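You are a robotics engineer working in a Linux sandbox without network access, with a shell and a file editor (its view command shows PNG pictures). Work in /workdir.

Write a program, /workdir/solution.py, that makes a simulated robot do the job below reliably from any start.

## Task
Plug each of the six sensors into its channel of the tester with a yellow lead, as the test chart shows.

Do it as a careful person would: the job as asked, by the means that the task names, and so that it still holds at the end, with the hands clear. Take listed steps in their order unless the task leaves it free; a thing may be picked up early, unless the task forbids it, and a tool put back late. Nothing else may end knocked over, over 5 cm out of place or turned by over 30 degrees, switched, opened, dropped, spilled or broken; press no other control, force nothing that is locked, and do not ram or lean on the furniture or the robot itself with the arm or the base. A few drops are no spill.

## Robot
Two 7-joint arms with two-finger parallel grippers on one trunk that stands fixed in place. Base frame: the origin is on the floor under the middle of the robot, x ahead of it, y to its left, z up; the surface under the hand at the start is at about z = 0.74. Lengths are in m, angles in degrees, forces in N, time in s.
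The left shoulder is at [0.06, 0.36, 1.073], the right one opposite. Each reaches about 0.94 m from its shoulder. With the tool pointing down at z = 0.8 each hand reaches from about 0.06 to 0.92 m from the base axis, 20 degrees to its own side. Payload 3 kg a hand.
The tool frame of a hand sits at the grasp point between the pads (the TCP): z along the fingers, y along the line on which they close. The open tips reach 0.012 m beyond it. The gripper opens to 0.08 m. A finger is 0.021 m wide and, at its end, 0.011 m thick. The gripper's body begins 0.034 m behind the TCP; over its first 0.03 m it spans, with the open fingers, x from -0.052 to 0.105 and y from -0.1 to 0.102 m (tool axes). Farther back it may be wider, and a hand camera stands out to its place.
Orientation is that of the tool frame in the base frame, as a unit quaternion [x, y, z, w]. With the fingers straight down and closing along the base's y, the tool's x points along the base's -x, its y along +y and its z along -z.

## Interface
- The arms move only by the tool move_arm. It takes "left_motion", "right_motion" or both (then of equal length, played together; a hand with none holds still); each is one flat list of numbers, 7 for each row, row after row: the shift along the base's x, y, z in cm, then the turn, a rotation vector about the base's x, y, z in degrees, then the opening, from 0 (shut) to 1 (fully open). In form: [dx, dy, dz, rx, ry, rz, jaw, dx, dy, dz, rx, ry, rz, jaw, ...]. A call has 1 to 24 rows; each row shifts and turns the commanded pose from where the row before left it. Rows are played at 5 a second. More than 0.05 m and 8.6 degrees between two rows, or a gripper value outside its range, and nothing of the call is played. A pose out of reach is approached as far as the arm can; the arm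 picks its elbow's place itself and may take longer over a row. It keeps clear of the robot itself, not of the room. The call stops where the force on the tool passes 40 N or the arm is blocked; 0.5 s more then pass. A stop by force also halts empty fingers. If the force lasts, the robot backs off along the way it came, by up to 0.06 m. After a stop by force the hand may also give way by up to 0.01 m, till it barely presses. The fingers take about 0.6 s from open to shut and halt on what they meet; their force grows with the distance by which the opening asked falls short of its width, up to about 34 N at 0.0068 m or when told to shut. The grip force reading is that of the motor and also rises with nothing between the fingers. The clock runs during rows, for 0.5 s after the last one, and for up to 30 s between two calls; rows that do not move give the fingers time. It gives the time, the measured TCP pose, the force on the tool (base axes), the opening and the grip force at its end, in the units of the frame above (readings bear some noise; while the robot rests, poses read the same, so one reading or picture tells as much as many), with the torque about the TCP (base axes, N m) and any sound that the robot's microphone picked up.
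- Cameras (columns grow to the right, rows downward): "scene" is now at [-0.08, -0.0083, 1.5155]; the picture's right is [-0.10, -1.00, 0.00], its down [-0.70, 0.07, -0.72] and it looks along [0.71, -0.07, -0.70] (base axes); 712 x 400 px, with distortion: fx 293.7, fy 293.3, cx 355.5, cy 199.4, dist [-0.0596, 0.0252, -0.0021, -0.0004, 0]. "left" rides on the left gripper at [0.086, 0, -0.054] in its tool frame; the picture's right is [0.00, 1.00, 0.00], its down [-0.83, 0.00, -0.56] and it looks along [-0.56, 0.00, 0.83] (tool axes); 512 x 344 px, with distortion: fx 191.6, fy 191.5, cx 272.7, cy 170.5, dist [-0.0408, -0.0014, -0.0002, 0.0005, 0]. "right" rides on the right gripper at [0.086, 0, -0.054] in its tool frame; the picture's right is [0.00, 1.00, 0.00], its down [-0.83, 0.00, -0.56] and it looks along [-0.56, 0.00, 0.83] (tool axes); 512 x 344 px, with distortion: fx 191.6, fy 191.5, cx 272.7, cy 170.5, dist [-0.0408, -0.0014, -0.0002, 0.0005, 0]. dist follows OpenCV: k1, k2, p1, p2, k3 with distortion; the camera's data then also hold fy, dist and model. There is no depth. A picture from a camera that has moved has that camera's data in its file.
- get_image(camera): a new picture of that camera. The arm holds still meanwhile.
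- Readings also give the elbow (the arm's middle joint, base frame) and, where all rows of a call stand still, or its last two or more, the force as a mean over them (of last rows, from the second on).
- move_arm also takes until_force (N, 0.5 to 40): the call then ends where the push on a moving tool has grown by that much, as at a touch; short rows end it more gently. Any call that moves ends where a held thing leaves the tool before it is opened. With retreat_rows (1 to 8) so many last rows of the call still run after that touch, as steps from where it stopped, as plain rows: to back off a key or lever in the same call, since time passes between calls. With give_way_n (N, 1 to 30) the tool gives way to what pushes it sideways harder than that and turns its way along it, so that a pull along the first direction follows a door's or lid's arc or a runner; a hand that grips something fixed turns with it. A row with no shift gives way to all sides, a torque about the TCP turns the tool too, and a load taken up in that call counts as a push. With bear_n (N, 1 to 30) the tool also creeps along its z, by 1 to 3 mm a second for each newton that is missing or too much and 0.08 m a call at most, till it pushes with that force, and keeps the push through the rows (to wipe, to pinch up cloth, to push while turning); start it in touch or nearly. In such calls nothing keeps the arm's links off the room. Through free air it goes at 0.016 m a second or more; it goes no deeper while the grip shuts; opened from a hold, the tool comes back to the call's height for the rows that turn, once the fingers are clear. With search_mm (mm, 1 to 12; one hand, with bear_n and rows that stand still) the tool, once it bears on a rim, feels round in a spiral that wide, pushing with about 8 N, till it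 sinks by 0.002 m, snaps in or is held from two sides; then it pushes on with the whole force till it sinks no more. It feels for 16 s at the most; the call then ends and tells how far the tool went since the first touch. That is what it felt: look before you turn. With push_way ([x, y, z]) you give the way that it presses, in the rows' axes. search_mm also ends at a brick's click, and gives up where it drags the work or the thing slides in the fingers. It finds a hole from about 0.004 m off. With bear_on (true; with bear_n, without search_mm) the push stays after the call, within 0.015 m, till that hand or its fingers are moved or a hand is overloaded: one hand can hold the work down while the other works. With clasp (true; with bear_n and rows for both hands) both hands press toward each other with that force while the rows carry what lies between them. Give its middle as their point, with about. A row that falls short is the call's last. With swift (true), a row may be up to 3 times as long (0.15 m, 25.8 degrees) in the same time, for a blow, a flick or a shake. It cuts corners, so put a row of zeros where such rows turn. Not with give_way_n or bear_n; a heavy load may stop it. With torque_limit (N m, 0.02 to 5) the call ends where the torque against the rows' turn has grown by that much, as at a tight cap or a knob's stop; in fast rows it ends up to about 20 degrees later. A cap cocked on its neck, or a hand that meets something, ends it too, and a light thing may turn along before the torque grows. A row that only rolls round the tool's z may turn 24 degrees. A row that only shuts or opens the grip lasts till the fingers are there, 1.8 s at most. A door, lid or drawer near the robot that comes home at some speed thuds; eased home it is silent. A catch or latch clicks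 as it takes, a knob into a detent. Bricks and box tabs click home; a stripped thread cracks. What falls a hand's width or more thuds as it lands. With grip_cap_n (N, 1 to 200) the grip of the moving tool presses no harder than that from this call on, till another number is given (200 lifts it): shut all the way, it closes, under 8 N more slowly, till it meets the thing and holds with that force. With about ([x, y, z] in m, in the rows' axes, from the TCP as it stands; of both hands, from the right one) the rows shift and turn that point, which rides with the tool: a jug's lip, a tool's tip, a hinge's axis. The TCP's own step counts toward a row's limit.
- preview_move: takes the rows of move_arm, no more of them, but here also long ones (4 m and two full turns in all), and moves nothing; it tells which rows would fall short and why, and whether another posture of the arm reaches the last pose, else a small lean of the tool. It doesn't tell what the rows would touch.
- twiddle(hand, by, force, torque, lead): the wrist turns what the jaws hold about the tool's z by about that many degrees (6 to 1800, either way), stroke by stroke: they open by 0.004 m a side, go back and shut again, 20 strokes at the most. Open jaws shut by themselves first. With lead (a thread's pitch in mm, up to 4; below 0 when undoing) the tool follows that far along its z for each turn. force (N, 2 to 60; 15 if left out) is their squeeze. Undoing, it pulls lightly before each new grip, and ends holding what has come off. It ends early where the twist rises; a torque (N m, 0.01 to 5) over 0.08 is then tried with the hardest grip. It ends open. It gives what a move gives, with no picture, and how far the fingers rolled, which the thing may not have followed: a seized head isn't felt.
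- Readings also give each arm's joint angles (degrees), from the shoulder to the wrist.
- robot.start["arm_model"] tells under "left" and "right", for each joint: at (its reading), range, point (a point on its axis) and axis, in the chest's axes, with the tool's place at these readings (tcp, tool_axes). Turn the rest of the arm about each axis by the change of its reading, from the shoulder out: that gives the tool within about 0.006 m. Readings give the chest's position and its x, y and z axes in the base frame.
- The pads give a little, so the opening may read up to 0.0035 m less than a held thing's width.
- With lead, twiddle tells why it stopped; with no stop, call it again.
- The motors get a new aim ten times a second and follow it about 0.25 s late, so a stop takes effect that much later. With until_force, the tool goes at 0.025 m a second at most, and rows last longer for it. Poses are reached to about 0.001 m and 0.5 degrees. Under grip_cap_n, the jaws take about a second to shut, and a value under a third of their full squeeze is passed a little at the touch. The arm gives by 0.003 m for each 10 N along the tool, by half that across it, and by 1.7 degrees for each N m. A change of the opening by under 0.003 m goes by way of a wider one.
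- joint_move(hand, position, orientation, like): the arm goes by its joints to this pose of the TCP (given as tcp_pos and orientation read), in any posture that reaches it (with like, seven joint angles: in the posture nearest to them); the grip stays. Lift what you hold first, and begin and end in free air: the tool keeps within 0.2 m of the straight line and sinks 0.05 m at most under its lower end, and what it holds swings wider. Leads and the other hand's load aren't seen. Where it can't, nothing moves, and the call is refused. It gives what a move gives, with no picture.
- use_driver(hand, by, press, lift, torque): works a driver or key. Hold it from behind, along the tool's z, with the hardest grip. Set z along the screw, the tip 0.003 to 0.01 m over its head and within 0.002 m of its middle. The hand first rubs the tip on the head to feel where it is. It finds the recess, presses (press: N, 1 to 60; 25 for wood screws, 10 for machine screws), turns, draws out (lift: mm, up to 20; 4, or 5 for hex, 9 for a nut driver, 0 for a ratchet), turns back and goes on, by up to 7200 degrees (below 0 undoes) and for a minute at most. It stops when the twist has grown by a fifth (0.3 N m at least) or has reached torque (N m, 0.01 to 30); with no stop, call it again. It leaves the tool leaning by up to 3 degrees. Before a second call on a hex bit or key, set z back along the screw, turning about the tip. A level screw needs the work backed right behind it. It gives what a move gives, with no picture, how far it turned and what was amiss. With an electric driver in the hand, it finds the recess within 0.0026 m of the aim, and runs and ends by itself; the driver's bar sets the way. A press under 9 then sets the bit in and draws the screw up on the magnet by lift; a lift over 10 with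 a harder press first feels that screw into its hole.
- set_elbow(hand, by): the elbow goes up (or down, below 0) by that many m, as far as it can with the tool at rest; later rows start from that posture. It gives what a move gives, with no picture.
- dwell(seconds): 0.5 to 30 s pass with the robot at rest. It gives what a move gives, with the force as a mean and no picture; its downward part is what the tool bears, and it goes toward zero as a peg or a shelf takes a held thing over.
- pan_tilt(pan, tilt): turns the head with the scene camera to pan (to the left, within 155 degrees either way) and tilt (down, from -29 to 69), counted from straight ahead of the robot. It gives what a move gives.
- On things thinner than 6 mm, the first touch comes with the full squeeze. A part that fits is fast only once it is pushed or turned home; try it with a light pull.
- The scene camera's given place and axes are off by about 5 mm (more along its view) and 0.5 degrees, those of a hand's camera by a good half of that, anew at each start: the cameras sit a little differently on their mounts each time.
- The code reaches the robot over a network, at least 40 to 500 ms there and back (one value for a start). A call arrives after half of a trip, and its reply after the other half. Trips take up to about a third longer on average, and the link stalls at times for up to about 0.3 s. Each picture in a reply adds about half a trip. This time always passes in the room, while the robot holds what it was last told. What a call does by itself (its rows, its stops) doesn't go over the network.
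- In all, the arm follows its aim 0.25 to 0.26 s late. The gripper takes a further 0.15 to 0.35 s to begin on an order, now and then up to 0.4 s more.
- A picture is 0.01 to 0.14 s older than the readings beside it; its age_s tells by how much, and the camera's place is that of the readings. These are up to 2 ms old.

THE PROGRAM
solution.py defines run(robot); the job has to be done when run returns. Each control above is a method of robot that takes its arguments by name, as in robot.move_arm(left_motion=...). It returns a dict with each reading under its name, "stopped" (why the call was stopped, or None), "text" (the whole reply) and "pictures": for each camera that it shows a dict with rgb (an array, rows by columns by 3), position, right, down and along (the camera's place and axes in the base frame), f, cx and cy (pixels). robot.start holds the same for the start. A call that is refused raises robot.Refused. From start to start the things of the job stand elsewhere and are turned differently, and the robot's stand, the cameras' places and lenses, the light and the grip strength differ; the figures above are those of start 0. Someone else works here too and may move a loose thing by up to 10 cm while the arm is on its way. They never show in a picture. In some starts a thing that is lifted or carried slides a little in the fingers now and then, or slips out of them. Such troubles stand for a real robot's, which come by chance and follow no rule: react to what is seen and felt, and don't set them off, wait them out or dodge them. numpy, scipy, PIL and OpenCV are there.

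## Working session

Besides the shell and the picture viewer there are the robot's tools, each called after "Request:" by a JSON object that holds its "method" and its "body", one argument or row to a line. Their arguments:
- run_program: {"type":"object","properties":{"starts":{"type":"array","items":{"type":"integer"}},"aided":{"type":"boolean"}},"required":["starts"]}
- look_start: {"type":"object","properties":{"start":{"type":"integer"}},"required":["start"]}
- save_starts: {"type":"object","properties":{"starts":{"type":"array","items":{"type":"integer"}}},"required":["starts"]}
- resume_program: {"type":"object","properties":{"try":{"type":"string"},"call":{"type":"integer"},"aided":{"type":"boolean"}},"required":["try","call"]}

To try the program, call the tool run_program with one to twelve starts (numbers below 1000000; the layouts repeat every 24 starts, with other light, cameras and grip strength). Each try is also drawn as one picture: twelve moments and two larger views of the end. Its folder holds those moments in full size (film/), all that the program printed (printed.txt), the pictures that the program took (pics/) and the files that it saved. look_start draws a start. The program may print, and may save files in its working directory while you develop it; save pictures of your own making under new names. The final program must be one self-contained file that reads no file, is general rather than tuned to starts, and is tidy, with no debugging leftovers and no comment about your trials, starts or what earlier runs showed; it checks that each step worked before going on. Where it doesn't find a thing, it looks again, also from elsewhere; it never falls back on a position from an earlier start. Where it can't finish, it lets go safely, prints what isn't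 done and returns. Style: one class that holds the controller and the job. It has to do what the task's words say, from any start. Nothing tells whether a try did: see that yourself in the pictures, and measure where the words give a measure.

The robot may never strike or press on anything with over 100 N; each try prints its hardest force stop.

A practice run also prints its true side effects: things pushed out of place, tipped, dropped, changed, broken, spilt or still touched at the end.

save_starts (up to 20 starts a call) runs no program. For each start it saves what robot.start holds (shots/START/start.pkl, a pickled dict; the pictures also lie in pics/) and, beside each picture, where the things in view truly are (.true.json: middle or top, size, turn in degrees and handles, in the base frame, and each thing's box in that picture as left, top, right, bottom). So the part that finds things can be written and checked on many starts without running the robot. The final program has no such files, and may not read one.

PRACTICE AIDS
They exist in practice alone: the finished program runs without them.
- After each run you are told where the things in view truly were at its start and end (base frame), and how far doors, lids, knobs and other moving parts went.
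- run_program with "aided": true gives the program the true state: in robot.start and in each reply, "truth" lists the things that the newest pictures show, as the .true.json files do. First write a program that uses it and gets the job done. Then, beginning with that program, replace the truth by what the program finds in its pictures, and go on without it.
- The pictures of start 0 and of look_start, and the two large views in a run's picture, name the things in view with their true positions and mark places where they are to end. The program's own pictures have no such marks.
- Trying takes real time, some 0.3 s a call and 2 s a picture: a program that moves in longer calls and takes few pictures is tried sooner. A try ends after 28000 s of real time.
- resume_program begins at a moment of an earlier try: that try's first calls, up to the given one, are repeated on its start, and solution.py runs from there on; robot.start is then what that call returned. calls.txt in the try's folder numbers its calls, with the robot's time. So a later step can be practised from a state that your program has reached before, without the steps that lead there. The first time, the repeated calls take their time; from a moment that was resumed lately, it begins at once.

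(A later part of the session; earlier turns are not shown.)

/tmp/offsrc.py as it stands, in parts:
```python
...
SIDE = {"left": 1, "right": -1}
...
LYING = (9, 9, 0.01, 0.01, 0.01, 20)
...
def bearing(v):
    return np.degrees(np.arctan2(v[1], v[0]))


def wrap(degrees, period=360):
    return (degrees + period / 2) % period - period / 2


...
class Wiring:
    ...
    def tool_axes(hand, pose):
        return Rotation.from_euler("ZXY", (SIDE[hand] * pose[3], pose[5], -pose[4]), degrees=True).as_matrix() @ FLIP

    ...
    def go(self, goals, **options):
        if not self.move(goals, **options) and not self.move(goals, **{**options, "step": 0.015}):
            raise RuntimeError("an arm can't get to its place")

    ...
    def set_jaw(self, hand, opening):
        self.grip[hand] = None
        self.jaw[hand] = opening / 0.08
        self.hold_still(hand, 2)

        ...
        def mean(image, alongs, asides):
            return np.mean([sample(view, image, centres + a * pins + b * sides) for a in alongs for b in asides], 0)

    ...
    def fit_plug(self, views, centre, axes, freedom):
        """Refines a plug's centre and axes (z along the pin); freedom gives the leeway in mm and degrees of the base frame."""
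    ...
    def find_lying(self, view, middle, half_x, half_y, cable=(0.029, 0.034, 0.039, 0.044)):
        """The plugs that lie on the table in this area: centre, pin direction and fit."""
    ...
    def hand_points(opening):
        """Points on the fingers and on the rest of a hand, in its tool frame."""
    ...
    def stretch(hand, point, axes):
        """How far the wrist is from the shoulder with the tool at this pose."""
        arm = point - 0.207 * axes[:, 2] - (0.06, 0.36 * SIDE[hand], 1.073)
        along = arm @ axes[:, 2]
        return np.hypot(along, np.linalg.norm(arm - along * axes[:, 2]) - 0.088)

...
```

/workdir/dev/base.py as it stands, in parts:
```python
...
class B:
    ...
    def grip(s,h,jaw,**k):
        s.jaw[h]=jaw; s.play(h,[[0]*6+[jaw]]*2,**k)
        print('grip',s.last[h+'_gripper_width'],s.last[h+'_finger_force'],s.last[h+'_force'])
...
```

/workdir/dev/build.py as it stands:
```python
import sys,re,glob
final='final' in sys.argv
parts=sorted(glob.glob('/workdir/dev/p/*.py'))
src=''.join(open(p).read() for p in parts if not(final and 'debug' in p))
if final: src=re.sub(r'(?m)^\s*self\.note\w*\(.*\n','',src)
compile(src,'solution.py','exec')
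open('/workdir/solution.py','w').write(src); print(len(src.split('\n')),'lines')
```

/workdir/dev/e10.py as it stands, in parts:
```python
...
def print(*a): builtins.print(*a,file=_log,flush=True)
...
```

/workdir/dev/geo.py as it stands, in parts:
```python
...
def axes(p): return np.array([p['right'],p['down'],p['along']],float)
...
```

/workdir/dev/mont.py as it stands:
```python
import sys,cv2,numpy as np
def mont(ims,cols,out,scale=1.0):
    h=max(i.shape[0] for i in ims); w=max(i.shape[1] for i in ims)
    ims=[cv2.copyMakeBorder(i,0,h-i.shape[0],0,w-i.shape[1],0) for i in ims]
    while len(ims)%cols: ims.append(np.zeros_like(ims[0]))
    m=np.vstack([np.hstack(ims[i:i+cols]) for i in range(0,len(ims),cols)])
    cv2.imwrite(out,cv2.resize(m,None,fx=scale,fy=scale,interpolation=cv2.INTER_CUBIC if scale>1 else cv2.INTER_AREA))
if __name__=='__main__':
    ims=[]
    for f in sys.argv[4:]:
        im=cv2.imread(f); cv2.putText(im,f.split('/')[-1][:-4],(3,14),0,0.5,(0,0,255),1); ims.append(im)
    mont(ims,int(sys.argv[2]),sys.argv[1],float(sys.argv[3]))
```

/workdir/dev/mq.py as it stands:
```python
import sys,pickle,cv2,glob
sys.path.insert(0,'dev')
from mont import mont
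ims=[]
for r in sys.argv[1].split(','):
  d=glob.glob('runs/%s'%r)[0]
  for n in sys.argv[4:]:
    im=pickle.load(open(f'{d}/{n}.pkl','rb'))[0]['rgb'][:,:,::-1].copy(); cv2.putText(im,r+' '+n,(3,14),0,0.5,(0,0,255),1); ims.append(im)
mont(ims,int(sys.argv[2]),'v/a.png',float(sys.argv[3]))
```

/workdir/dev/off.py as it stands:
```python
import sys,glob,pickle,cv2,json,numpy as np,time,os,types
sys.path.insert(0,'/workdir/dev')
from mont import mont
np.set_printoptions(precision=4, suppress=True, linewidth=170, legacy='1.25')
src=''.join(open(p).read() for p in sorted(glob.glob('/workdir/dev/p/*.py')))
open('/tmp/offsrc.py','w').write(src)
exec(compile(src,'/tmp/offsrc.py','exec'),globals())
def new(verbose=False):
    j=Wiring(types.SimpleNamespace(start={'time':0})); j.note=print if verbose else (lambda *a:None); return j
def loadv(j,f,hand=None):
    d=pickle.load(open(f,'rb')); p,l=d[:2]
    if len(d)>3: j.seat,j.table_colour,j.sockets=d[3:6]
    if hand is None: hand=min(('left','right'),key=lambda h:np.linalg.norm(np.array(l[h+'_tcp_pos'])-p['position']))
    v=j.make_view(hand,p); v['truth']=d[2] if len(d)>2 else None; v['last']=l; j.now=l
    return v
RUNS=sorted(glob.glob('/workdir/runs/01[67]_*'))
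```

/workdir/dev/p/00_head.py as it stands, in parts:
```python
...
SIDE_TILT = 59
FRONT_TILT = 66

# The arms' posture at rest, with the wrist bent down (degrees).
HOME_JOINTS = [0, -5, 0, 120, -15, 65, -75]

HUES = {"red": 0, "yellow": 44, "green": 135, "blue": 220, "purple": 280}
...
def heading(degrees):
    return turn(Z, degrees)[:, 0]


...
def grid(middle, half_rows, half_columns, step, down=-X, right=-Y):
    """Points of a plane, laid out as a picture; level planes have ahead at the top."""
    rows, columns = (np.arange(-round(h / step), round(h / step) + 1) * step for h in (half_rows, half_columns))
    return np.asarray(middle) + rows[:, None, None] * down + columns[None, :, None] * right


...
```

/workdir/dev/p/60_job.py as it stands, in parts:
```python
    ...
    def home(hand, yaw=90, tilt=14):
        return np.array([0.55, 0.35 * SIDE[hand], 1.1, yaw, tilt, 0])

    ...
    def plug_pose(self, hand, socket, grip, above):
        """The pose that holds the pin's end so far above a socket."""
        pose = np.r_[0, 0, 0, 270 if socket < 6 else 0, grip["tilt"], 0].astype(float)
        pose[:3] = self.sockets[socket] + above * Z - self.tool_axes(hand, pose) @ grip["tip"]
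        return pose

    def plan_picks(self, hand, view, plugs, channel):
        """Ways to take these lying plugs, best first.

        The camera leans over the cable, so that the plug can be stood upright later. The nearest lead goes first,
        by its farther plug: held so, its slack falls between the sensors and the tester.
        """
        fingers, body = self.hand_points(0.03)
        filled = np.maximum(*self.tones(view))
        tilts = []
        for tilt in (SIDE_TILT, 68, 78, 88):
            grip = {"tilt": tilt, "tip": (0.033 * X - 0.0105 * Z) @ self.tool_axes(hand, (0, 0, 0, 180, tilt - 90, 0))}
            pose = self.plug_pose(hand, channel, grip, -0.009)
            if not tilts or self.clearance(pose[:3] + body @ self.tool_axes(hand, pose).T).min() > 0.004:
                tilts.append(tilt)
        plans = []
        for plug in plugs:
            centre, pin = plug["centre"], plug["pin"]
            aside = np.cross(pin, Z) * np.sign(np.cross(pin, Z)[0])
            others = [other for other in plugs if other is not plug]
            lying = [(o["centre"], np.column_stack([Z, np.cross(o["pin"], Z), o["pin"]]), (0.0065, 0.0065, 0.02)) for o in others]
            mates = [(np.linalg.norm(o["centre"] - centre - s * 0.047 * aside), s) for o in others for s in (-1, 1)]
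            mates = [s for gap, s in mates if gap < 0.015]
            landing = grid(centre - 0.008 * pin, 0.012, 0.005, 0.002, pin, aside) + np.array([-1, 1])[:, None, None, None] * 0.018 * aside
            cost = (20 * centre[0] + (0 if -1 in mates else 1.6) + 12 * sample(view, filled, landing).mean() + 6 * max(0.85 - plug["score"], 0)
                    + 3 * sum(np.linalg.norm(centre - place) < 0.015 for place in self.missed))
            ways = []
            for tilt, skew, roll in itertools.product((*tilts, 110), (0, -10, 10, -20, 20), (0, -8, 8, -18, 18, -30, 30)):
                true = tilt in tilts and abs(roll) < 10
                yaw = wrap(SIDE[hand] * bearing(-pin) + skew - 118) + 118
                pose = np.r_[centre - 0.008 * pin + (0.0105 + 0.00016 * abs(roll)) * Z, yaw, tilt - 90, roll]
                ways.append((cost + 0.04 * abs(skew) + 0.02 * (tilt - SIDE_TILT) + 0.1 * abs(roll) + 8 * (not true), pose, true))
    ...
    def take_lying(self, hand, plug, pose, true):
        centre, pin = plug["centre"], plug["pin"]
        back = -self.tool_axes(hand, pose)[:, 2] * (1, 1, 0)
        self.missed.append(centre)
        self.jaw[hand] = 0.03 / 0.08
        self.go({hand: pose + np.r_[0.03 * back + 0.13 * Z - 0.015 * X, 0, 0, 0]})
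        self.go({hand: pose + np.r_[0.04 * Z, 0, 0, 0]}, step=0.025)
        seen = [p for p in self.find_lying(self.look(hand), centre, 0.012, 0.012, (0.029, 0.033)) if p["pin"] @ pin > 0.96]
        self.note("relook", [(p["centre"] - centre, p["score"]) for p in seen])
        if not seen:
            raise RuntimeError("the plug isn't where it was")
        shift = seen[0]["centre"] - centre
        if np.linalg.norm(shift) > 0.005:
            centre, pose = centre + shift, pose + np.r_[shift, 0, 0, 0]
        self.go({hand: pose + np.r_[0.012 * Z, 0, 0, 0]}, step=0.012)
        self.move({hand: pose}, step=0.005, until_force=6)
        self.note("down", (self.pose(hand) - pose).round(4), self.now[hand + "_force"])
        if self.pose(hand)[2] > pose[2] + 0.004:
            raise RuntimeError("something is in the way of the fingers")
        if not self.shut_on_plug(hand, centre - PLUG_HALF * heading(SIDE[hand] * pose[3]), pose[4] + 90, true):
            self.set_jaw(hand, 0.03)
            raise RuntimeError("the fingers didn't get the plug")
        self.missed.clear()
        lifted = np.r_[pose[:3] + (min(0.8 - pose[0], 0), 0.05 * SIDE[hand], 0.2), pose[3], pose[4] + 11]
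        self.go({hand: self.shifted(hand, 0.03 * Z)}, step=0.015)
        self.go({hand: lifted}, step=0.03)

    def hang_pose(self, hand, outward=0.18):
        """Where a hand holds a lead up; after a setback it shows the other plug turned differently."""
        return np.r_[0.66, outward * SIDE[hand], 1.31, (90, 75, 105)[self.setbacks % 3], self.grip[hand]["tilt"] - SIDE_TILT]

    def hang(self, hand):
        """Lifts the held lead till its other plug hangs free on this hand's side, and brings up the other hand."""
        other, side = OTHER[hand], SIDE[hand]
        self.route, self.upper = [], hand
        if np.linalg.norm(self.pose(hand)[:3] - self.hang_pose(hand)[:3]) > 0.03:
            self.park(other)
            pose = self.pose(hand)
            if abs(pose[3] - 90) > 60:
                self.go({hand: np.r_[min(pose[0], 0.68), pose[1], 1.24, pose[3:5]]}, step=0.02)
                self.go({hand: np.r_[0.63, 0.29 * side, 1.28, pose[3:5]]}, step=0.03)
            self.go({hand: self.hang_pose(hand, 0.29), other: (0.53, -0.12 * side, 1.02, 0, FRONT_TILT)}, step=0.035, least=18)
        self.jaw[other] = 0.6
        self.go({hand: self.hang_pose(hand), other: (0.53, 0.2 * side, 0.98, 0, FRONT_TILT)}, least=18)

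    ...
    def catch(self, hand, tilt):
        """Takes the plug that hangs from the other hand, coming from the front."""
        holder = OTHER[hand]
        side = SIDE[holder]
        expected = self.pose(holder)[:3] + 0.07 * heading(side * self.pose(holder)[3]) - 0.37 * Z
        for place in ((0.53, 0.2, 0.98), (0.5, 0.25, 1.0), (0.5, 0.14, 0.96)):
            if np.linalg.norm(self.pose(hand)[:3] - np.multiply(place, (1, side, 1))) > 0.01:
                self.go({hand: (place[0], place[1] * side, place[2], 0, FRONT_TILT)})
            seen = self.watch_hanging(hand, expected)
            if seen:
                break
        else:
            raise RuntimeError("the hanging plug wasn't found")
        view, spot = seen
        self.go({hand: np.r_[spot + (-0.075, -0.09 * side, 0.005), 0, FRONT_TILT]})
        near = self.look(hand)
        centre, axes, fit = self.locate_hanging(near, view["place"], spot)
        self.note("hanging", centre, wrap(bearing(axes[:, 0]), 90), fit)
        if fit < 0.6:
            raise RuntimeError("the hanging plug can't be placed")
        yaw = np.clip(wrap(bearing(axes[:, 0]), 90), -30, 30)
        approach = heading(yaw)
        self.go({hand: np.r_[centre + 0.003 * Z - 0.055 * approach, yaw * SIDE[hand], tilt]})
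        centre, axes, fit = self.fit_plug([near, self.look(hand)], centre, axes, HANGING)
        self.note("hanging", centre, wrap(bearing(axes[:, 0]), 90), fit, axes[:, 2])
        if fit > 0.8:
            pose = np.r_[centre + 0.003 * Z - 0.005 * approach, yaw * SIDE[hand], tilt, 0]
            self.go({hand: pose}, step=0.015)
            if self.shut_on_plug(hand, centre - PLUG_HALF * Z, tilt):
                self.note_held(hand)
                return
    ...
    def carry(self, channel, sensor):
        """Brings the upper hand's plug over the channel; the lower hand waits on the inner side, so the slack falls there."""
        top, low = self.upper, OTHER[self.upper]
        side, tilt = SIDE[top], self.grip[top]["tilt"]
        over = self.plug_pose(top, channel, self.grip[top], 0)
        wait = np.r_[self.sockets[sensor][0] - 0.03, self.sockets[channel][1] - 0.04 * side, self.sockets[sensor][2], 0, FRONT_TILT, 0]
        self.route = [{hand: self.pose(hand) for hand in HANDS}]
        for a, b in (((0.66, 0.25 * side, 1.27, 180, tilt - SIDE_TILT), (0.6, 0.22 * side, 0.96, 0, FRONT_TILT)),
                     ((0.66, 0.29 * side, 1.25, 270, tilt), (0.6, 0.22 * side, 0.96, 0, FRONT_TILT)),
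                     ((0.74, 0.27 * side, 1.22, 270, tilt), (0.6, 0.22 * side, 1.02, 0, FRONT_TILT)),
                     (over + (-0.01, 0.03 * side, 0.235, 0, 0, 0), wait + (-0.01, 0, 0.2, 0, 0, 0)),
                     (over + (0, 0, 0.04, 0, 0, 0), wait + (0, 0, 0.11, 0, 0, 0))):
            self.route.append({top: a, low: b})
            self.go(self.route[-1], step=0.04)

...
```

```bash
cd /workdir/dev; cat > t12.py <<'E'
from off import *
j=new(); j.sockets=np.array([[x,0.09-0.048*k,0.802] for x in(0.78,0.65) for k in range(6)])
def st(h,p): p=np.r_[p,0][:6]; return j.stretch(h,p[:3],j.tool_axes(h,p))
def seg(h,a,b): return max(st(h,p) for p in np.linspace(np.r_[a,0][:6],np.r_[b,0][:6],15))
if __name__=='__main__':
    print('obs',st('right',[0.658,-0.257,1.266,197.1,19.9]),st('right',[0.659,-0.269,1.26,224,38.2]),st('right',[0.632,0.255,0.94,25.65,65.9]),st('left',[0.662,-0.245,0.941,12.8,66]))
    for t in (-20,-10,0,9,19,29,51): print('hang',t,[[round(st('left',[0.66,y,1.31,m,t]),3) for m in (75,90,105,120)] for y in (0.18,0.29)])
    for x in (0.62,0.655,0.68): print('catch',x,[round(st('right',[x,0.255,0.94,m,66]),3) for m in (-35,0,10,15,20,30)])
    for t in (0,9,19,29):
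        print('yaw',t,[round(st('left',[0.66,0.25,1.27,m,t]),3) for m in (90,135,180,225,270)],[round(st('left',[0.62,0.27,1.26,m,t]),3) for m in (90,135,180,225,270)])
    for p in ((0.66,0.29,1.25),(0.74,0.27,1.22)): print(p,[round(st('left',[*p,270,t]),3) for t in (0,20,40,59,68,78,88)])
    for t in (59,68,78,88):
        g={'tilt':t,'tip':(0.033*X-0.0105*Z)@j.tool_axes('left',(0,0,0,180,t-90,0))}
        for h,c in (('left',0),('left',2),('right',3),('right',5)):
            o=j.plug_pose(h,c,g,0); print(t,c,round(st(h,o),3),round(st(h,o+(-0.01,0.03*SIDE[h],0.235,0,0,0)),3),end=' | ')
        print()
E
python3 t12.py
```

```text
obs 0.7181358776244723 0.7194021736767818 0.7181617871260465 0.6892675719479844
hang -20 [[0.691, 0.672, 0.655, 0.64], [0.686, 0.667, 0.649, 0.632]]
hang -10 [[0.696, 0.686, 0.677, 0.67], [0.685, 0.675, 0.666, 0.657]]
hang 0 [[0.698, 0.698, 0.698, 0.698], [0.681, 0.681, 0.681, 0.681]]
hang 9 [[0.698, 0.707, 0.715, 0.722], [0.675, 0.684, 0.692, 0.7]]
hang 19 [[0.696, 0.714, 0.731, 0.745], [0.666, 0.684, 0.702, 0.718]]
hang 29 [[0.691, 0.718, 0.743, 0.765], [0.655, 0.682, 0.709, 0.733]]
hang 51 [[0.673, 0.716, 0.757, 0.794], [0.626, 0.669, 0.711, 0.751]]
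catch 0.62 [0.618, 0.645, 0.667, 0.681, 0.695, 0.726]
catch 0.655 [0.642, 0.665, 0.687, 0.699, 0.713, 0.744]
catch 0.68 [0.66, 0.681, 0.701, 0.713, 0.727, 0.757]
yaw 0 [0.66, 0.66, 0.66, 0.66, 0.66] [0.62, 0.62, 0.62, 0.62, 0.62]
yaw 9 [0.665, 0.687, 0.693, 0.679, 0.653] [0.625, 0.647, 0.653, 0.639, 0.614]
yaw 19 [0.669, 0.715, 0.727, 0.697, 0.644] [0.628, 0.674, 0.687, 0.658, 0.605]
yaw 29 [0.67, 0.74, 0.758, 0.712, 0.632] [0.628, 0.698, 0.718, 0.673, 0.595]
(0.66, 0.29, 1.25) [0.643, 0.631, 0.612, 0.591, 0.58, 0.568, 0.557]
(0.74, 0.27, 1.22) [0.695, 0.682, 0.665, 0.647, 0.638, 0.629, 0.621]
59 0 0.65 0.631 | 59 2 0.67 0.645 | 59 3 0.656 0.635 | 59 5 0.645 0.63 | 
68 0 0.654 0.627 | 68 2 0.672 0.639 | 68 3 0.659 0.63 | 68 5 0.65 0.626 | 
78 0 0.661 0.624 | 78 2 0.677 0.635 | 78 3 0.665 0.626 | 78 5 0.658 0.624 | 
88 0 0.67 0.622 | 88 2 0.685 0.633 | 88 3 0.674 0.625 | 88 5 0.668 0.623 | 
```

```bash
cd /workdir/dev; cat > t13.py <<'E'
from off import *
import re
E=[]
for d in sorted(glob.glob('/workdir/runs/'+sys.argv[1])):
    L=open(d+'/log.txt').read().split('\n'); pics=[]
    for l in L:
        m=re.search(r'pic (\d+) (\w+)',l)
        if m: pics.append((int(m[1]),m[2]))
        if ' relook ' in l:
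            j=new(); V=[loadv(j,f'{d}/p{n:03d}.pkl',h) for n,h in pics[-2:]]; h=pics[-1][1]
            tcp=np.array(V[1]['last'][h+'_tcp_pos']); T=[t for t in V[1]['truth'] if t['name']=='test plug']
            t=min(T,key=lambda t:np.linalg.norm(t['centre'][:2]-tcp[:2])); c=np.array(t['centre'])
            if np.linalg.norm(c[:2]-tcp[:2])>0.02: continue
            j.board=(np.array([2.,0,0]),np.eye(3),np.ones(3)*0.01)
            P=[j.find_lying(v,c,0.012,0.012,(0.029,0.033)) for v in V]
            if not all(P): print('none',d,pics[-1]); continue
            pin=P[0][0]['pin']; ax=np.column_stack([Z,np.cross(pin,Z),pin]); cc,aa,f=j.fit_plug(V,P[0][0]['centre'],ax,LYING)
            E.append([np.r_[(p-c)[0]*1000,(p-c)[1]*1000*SIDE[h]] for p in (P[0][0]['centre'],P[1][0]['centre'],cc)]+[[f,wrap(bearing(P[0][0]['pin'])-bearing(P[1][0]['pin']))]])
E=np.array(E); print(len(E)); print(E.mean(0).round(2)); print(E.std(0).round(2)); print(E.min(0).round(2),E.max(0).round(2))
E
python3 t13.py '020_*'
```

```text
38
[[ 1.55  1.28]
 [ 0.41 -0.17]
 [ 0.59  1.17]
 [ 0.86  0.09]]
[[1.47 1.22]
 [0.86 1.86]
 [0.97 1.48]
 [0.06 1.73]]
[[-1.53 -2.04]
 [-0.99 -3.52]
 [-0.91 -1.85]
 [ 0.72 -3.51]] [[4.55 3.47]
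 [2.58 2.85]
 [3.19 2.95]
 [0.92 4.06]]
```

```bash
cd /workdir; python3 dev/mq.py 020_start2019 2 1.5 p020 p021
```

```text
(no output)
```

View /workdir/v/a.png

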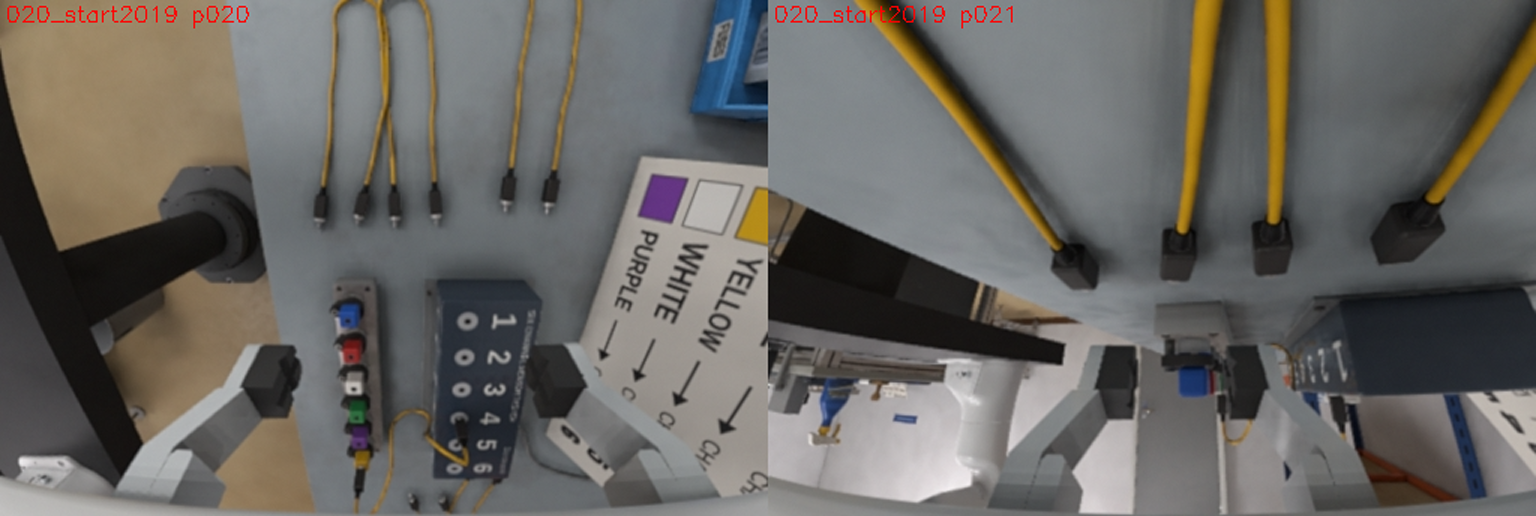

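```bash
cd /workdir/dev; python3 - <<'E'
p='p/60_job.py'; s=open(p).read()
def rep(a,b):
    global s
    assert a in s,a
    s=s.replace(a,b)
rep('''        return np.r_[0.66, outward * SIDE[hand], 1.31, (90, 75, 105)[self.setbacks % 3], self.grip[hand]["tilt"] - SIDE_TILT]
''','''        extra = self.grip[hand]["tilt"] - SIDE_TILT
        return np.r_[0.66 - 0.0005 * extra, outward * SIDE[hand], 1.31 + 0.0007 * extra, 90 + 15 * (self.setbacks % 3), 0]
''')
rep('''        expected = self.pose(holder)[:3] + 0.07 * heading(side * self.pose(holder)[3]) - 0.37 * Z
''','''        expected = np.r_[self.pose(holder)[:2], 0.94] + 0.07 * heading(side * self.pose(holder)[3])
''')
rep('''        yaw = np.clip(wrap(bearing(axes[:, 0]), 90), -30, 30)
        approach = heading(yaw)
''','''        yaw = np.clip(wrap(SIDE[hand] * bearing(axes[:, 0]) + 11.5, 90) - 11.5, -35, 12)
        approach = heading(SIDE[hand] * yaw)
''')
rep("yaw * SIDE[hand], tilt","yaw, tilt")
rep('''        for a, b in (((0.66, 0.25 * side, 1.27, 180, tilt - SIDE_TILT), (0.6, 0.22 * side, 0.96, 0, FRONT_TILT)),
''','''        for a, b in (((0.66, 0.26 * side, 1.27, 235, 0), (0.6, 0.22 * side, 0.96, 0, FRONT_TILT)),
''')
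rep("fingers, body = self.hand_points(0.03)","fingers, body = self.hand_points(PICK_OPENING)")
rep("self.jaw[hand] = 0.03 / 0.08","self.jaw[hand] = PICK_OPENING / 0.08")
rep('''            self.set_jaw(hand, 0.03)
            raise RuntimeError("the fingers didn't''','''            self.set_jaw(hand, PICK_OPENING)
            raise RuntimeError("the fingers didn't''')
rep("grid(centre - 0.008 * pin, 0.012, 0.005, 0.002, pin, aside) + np.array([-1, 1])[:, None, None, None] * 0.018 * aside","grid(centre - 0.008 * pin, 0.012, 0.008, 0.002, pin, aside) + np.multiply.outer([[[-0.019]], [[0.019]]], aside)")
rep('''        if np.linalg.norm(shift) > 0.005:
            centre, pose = centre + shift, pose + np.r_[shift, 0, 0, 0]
''','''        shift *= 1 if np.linalg.norm(shift) > 0.006 else 0.7
        centre, pose = centre + shift, pose + np.r_[shift, 0, 0, 0]
''')
open(p,'w').write(s)
p='p/00_head.py'; s=open(p).read()
rep('''FRONT_TILT = 66
''','''FRONT_TILT = 66

# Gap between the fingers as they come down on a lying plug (m).
PICK_OPENING = 0.025
''')
open(p,'w').write(s)
E
python3 build.py
cat > t14.py <<'E'
from t12 import *
side=1
for tilt,ot in ((59,66),(66,59),(88,66),(110,66),(110,59)):
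    j.grip={'left':{'tilt':tilt},'right':{'tilt':ot}}
    A=[j.hang_pose('left'),(0.64,0.26,1.22,45,30),(0.6,0.16,1.14,0,min(tilt,75)),(0.6,-0.06,1.0,0,min(tilt,75)),(0.63,-0.24,0.96,0,min(tilt,75))]
    B=[(0.65,0.25,0.94,0,ot),(0.6,0.08,1.0,0,ot),(0.6,-0.12,1.14,0,ot),(0.64,-0.24,1.23,45,30),j.hang_pose('right')]
    print(tilt,[round(seg('left',a,b),3) for a,b in zip(A,A[1:])],[round(seg('right',a,b),3) for a,b in zip(B,B[1:])])
    A=[j.hang_pose('left'),(0.66,0.26,1.27,235,0),(0.66,0.29,1.25,270,tilt),(0.74,0.27,1.22,270,tilt)]
    print('  carry',[round(seg('left',a,b),3) for a,b in zip(A,A[1:])])
    for m in (-40,30,90,150,200,280):
        l=(0.8,0.27,0.96,m,tilt-79)
        A=[l]+([(0.68,0.27,1.24,m,tilt-79),(0.63,0.29,1.28,m,tilt-79)] if abs(m-90)>60 else [])+[j.hang_pose('left',0.29)]
        print('  lift',m,[round(seg('left',a,b),3) for a,b in zip(A,A[1:])],end='')
    print()
E
python3 t14.py
```

```text
1047 lines
59 [0.698, 0.543, 0.483, 0.641] [0.658, 0.493, 0.554, 0.698]
  carry [0.698, 0.669, 0.647]
  lift -40 [0.73, 0.717, 0.704]  lift 30 [0.727]  lift 90 [0.681]  lift 150 [0.681]  lift 200 [0.602, 0.586, 0.681]  lift 280 [0.688, 0.676, 0.681]
66 [0.698, 0.543, 0.478, 0.637] [0.662, 0.498, 0.554, 0.698]
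  carry [0.698, 0.67, 0.64]
  lift -40 [0.706, 0.697, 0.685]  lift 30 [0.705]  lift 90 [0.681]  lift 150 [0.681]  lift 200 [0.622, 0.611, 0.681]  lift 280 [0.679, 0.67, 0.681]
88 [0.701, 0.543, 0.475, 0.634] [0.658, 0.493, 0.554, 0.698]
  carry [0.701, 0.674, 0.621]
  lift -40 [0.636, 0.626, 0.684]  lift 30 [0.684]  lift 90 [0.684]  lift 150 [0.696]  lift 200 [0.695, 0.685, 0.684]  lift 280 [0.655, 0.644, 0.684]
110 [0.703, 0.543, 0.475, 0.634] [0.658, 0.493, 0.554, 0.698]
  carry [0.703, 0.677, 0.605]
  lift -40 [0.579, 0.552, 0.686]  lift 30 [0.686]  lift 90 [0.686]  lift 150 [0.775]  lift 200 [0.771, 0.75, 0.734]  lift 280 [0.637, 0.612, 0.715]
110 [0.703, 0.543, 0.475, 0.634] [0.662, 0.498, 0.554, 0.698]
  carry [0.703, 0.677, 0.605]
  lift -40 [0.579, 0.552, 0.686]  lift 30 [0.686]  lift 90 [0.686]  lift 150 [0.775]  lift 200 [0.771, 0.75, 0.734]  lift 280 [0.637, 0.612, 0.715]
```

```bash
cd /workdir/dev; python3 - <<'E'
p='p/60_job.py'; s=open(p).read()
def rep(a,b):
    global s
    assert a in s,a
    s=s.replace(a,b)
rep("lifted = np.r_[pose[:3] + (min(0.8 - pose[0], 0), 0.05 * SIDE[hand], 0.2), pose[3], pose[4] + 11]","lifted = np.r_[pose[:3] + (min(0.78 - pose[0], 0), 0.05 * SIDE[hand], 0.2), pose[3], 0]")
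rep('''                self.go({hand: np.r_[min(pose[0], 0.68), pose[1], 1.24, pose[3:5]]}, step=0.02)
                self.go({hand: np.r_[0.63, 0.29 * side, 1.28, pose[3:5]]}, step=0.03)
''','''                self.go({hand: (0.62, side * np.clip(side * pose[1], -0.15, 0.45), 1.27, *pose[3:5])}, step=0.025)
                self.go({hand: (0.62, 0.29 * side, 1.29, max(pose[3], 45), 0)}, step=0.03)
''')
open(p,'w').write(s)
E
python3 build.py
cat > sm.py <<'E'
import sys,glob,re
for d in sorted(glob.glob('/workdir/runs/'+sys.argv[1])):
    L=open(d+'/log.txt').read().split('\n')
    ins=[l for l in L if ' insert ' in l]
    print(d[-10:],L[-2][:7],'ins',len(ins),'retries',[l.split()[2:5] for l in ins if l.split()[4]!='0'],'looks',sum(' pic ' in l for l in L),
      'odd',[l[:110] for l in L if re.search('left the tool|thud|pop|out of reach|blocked|stopped',l) and 'as much as was asked' not in l][:6])
E
```

```text
1047 lines
```

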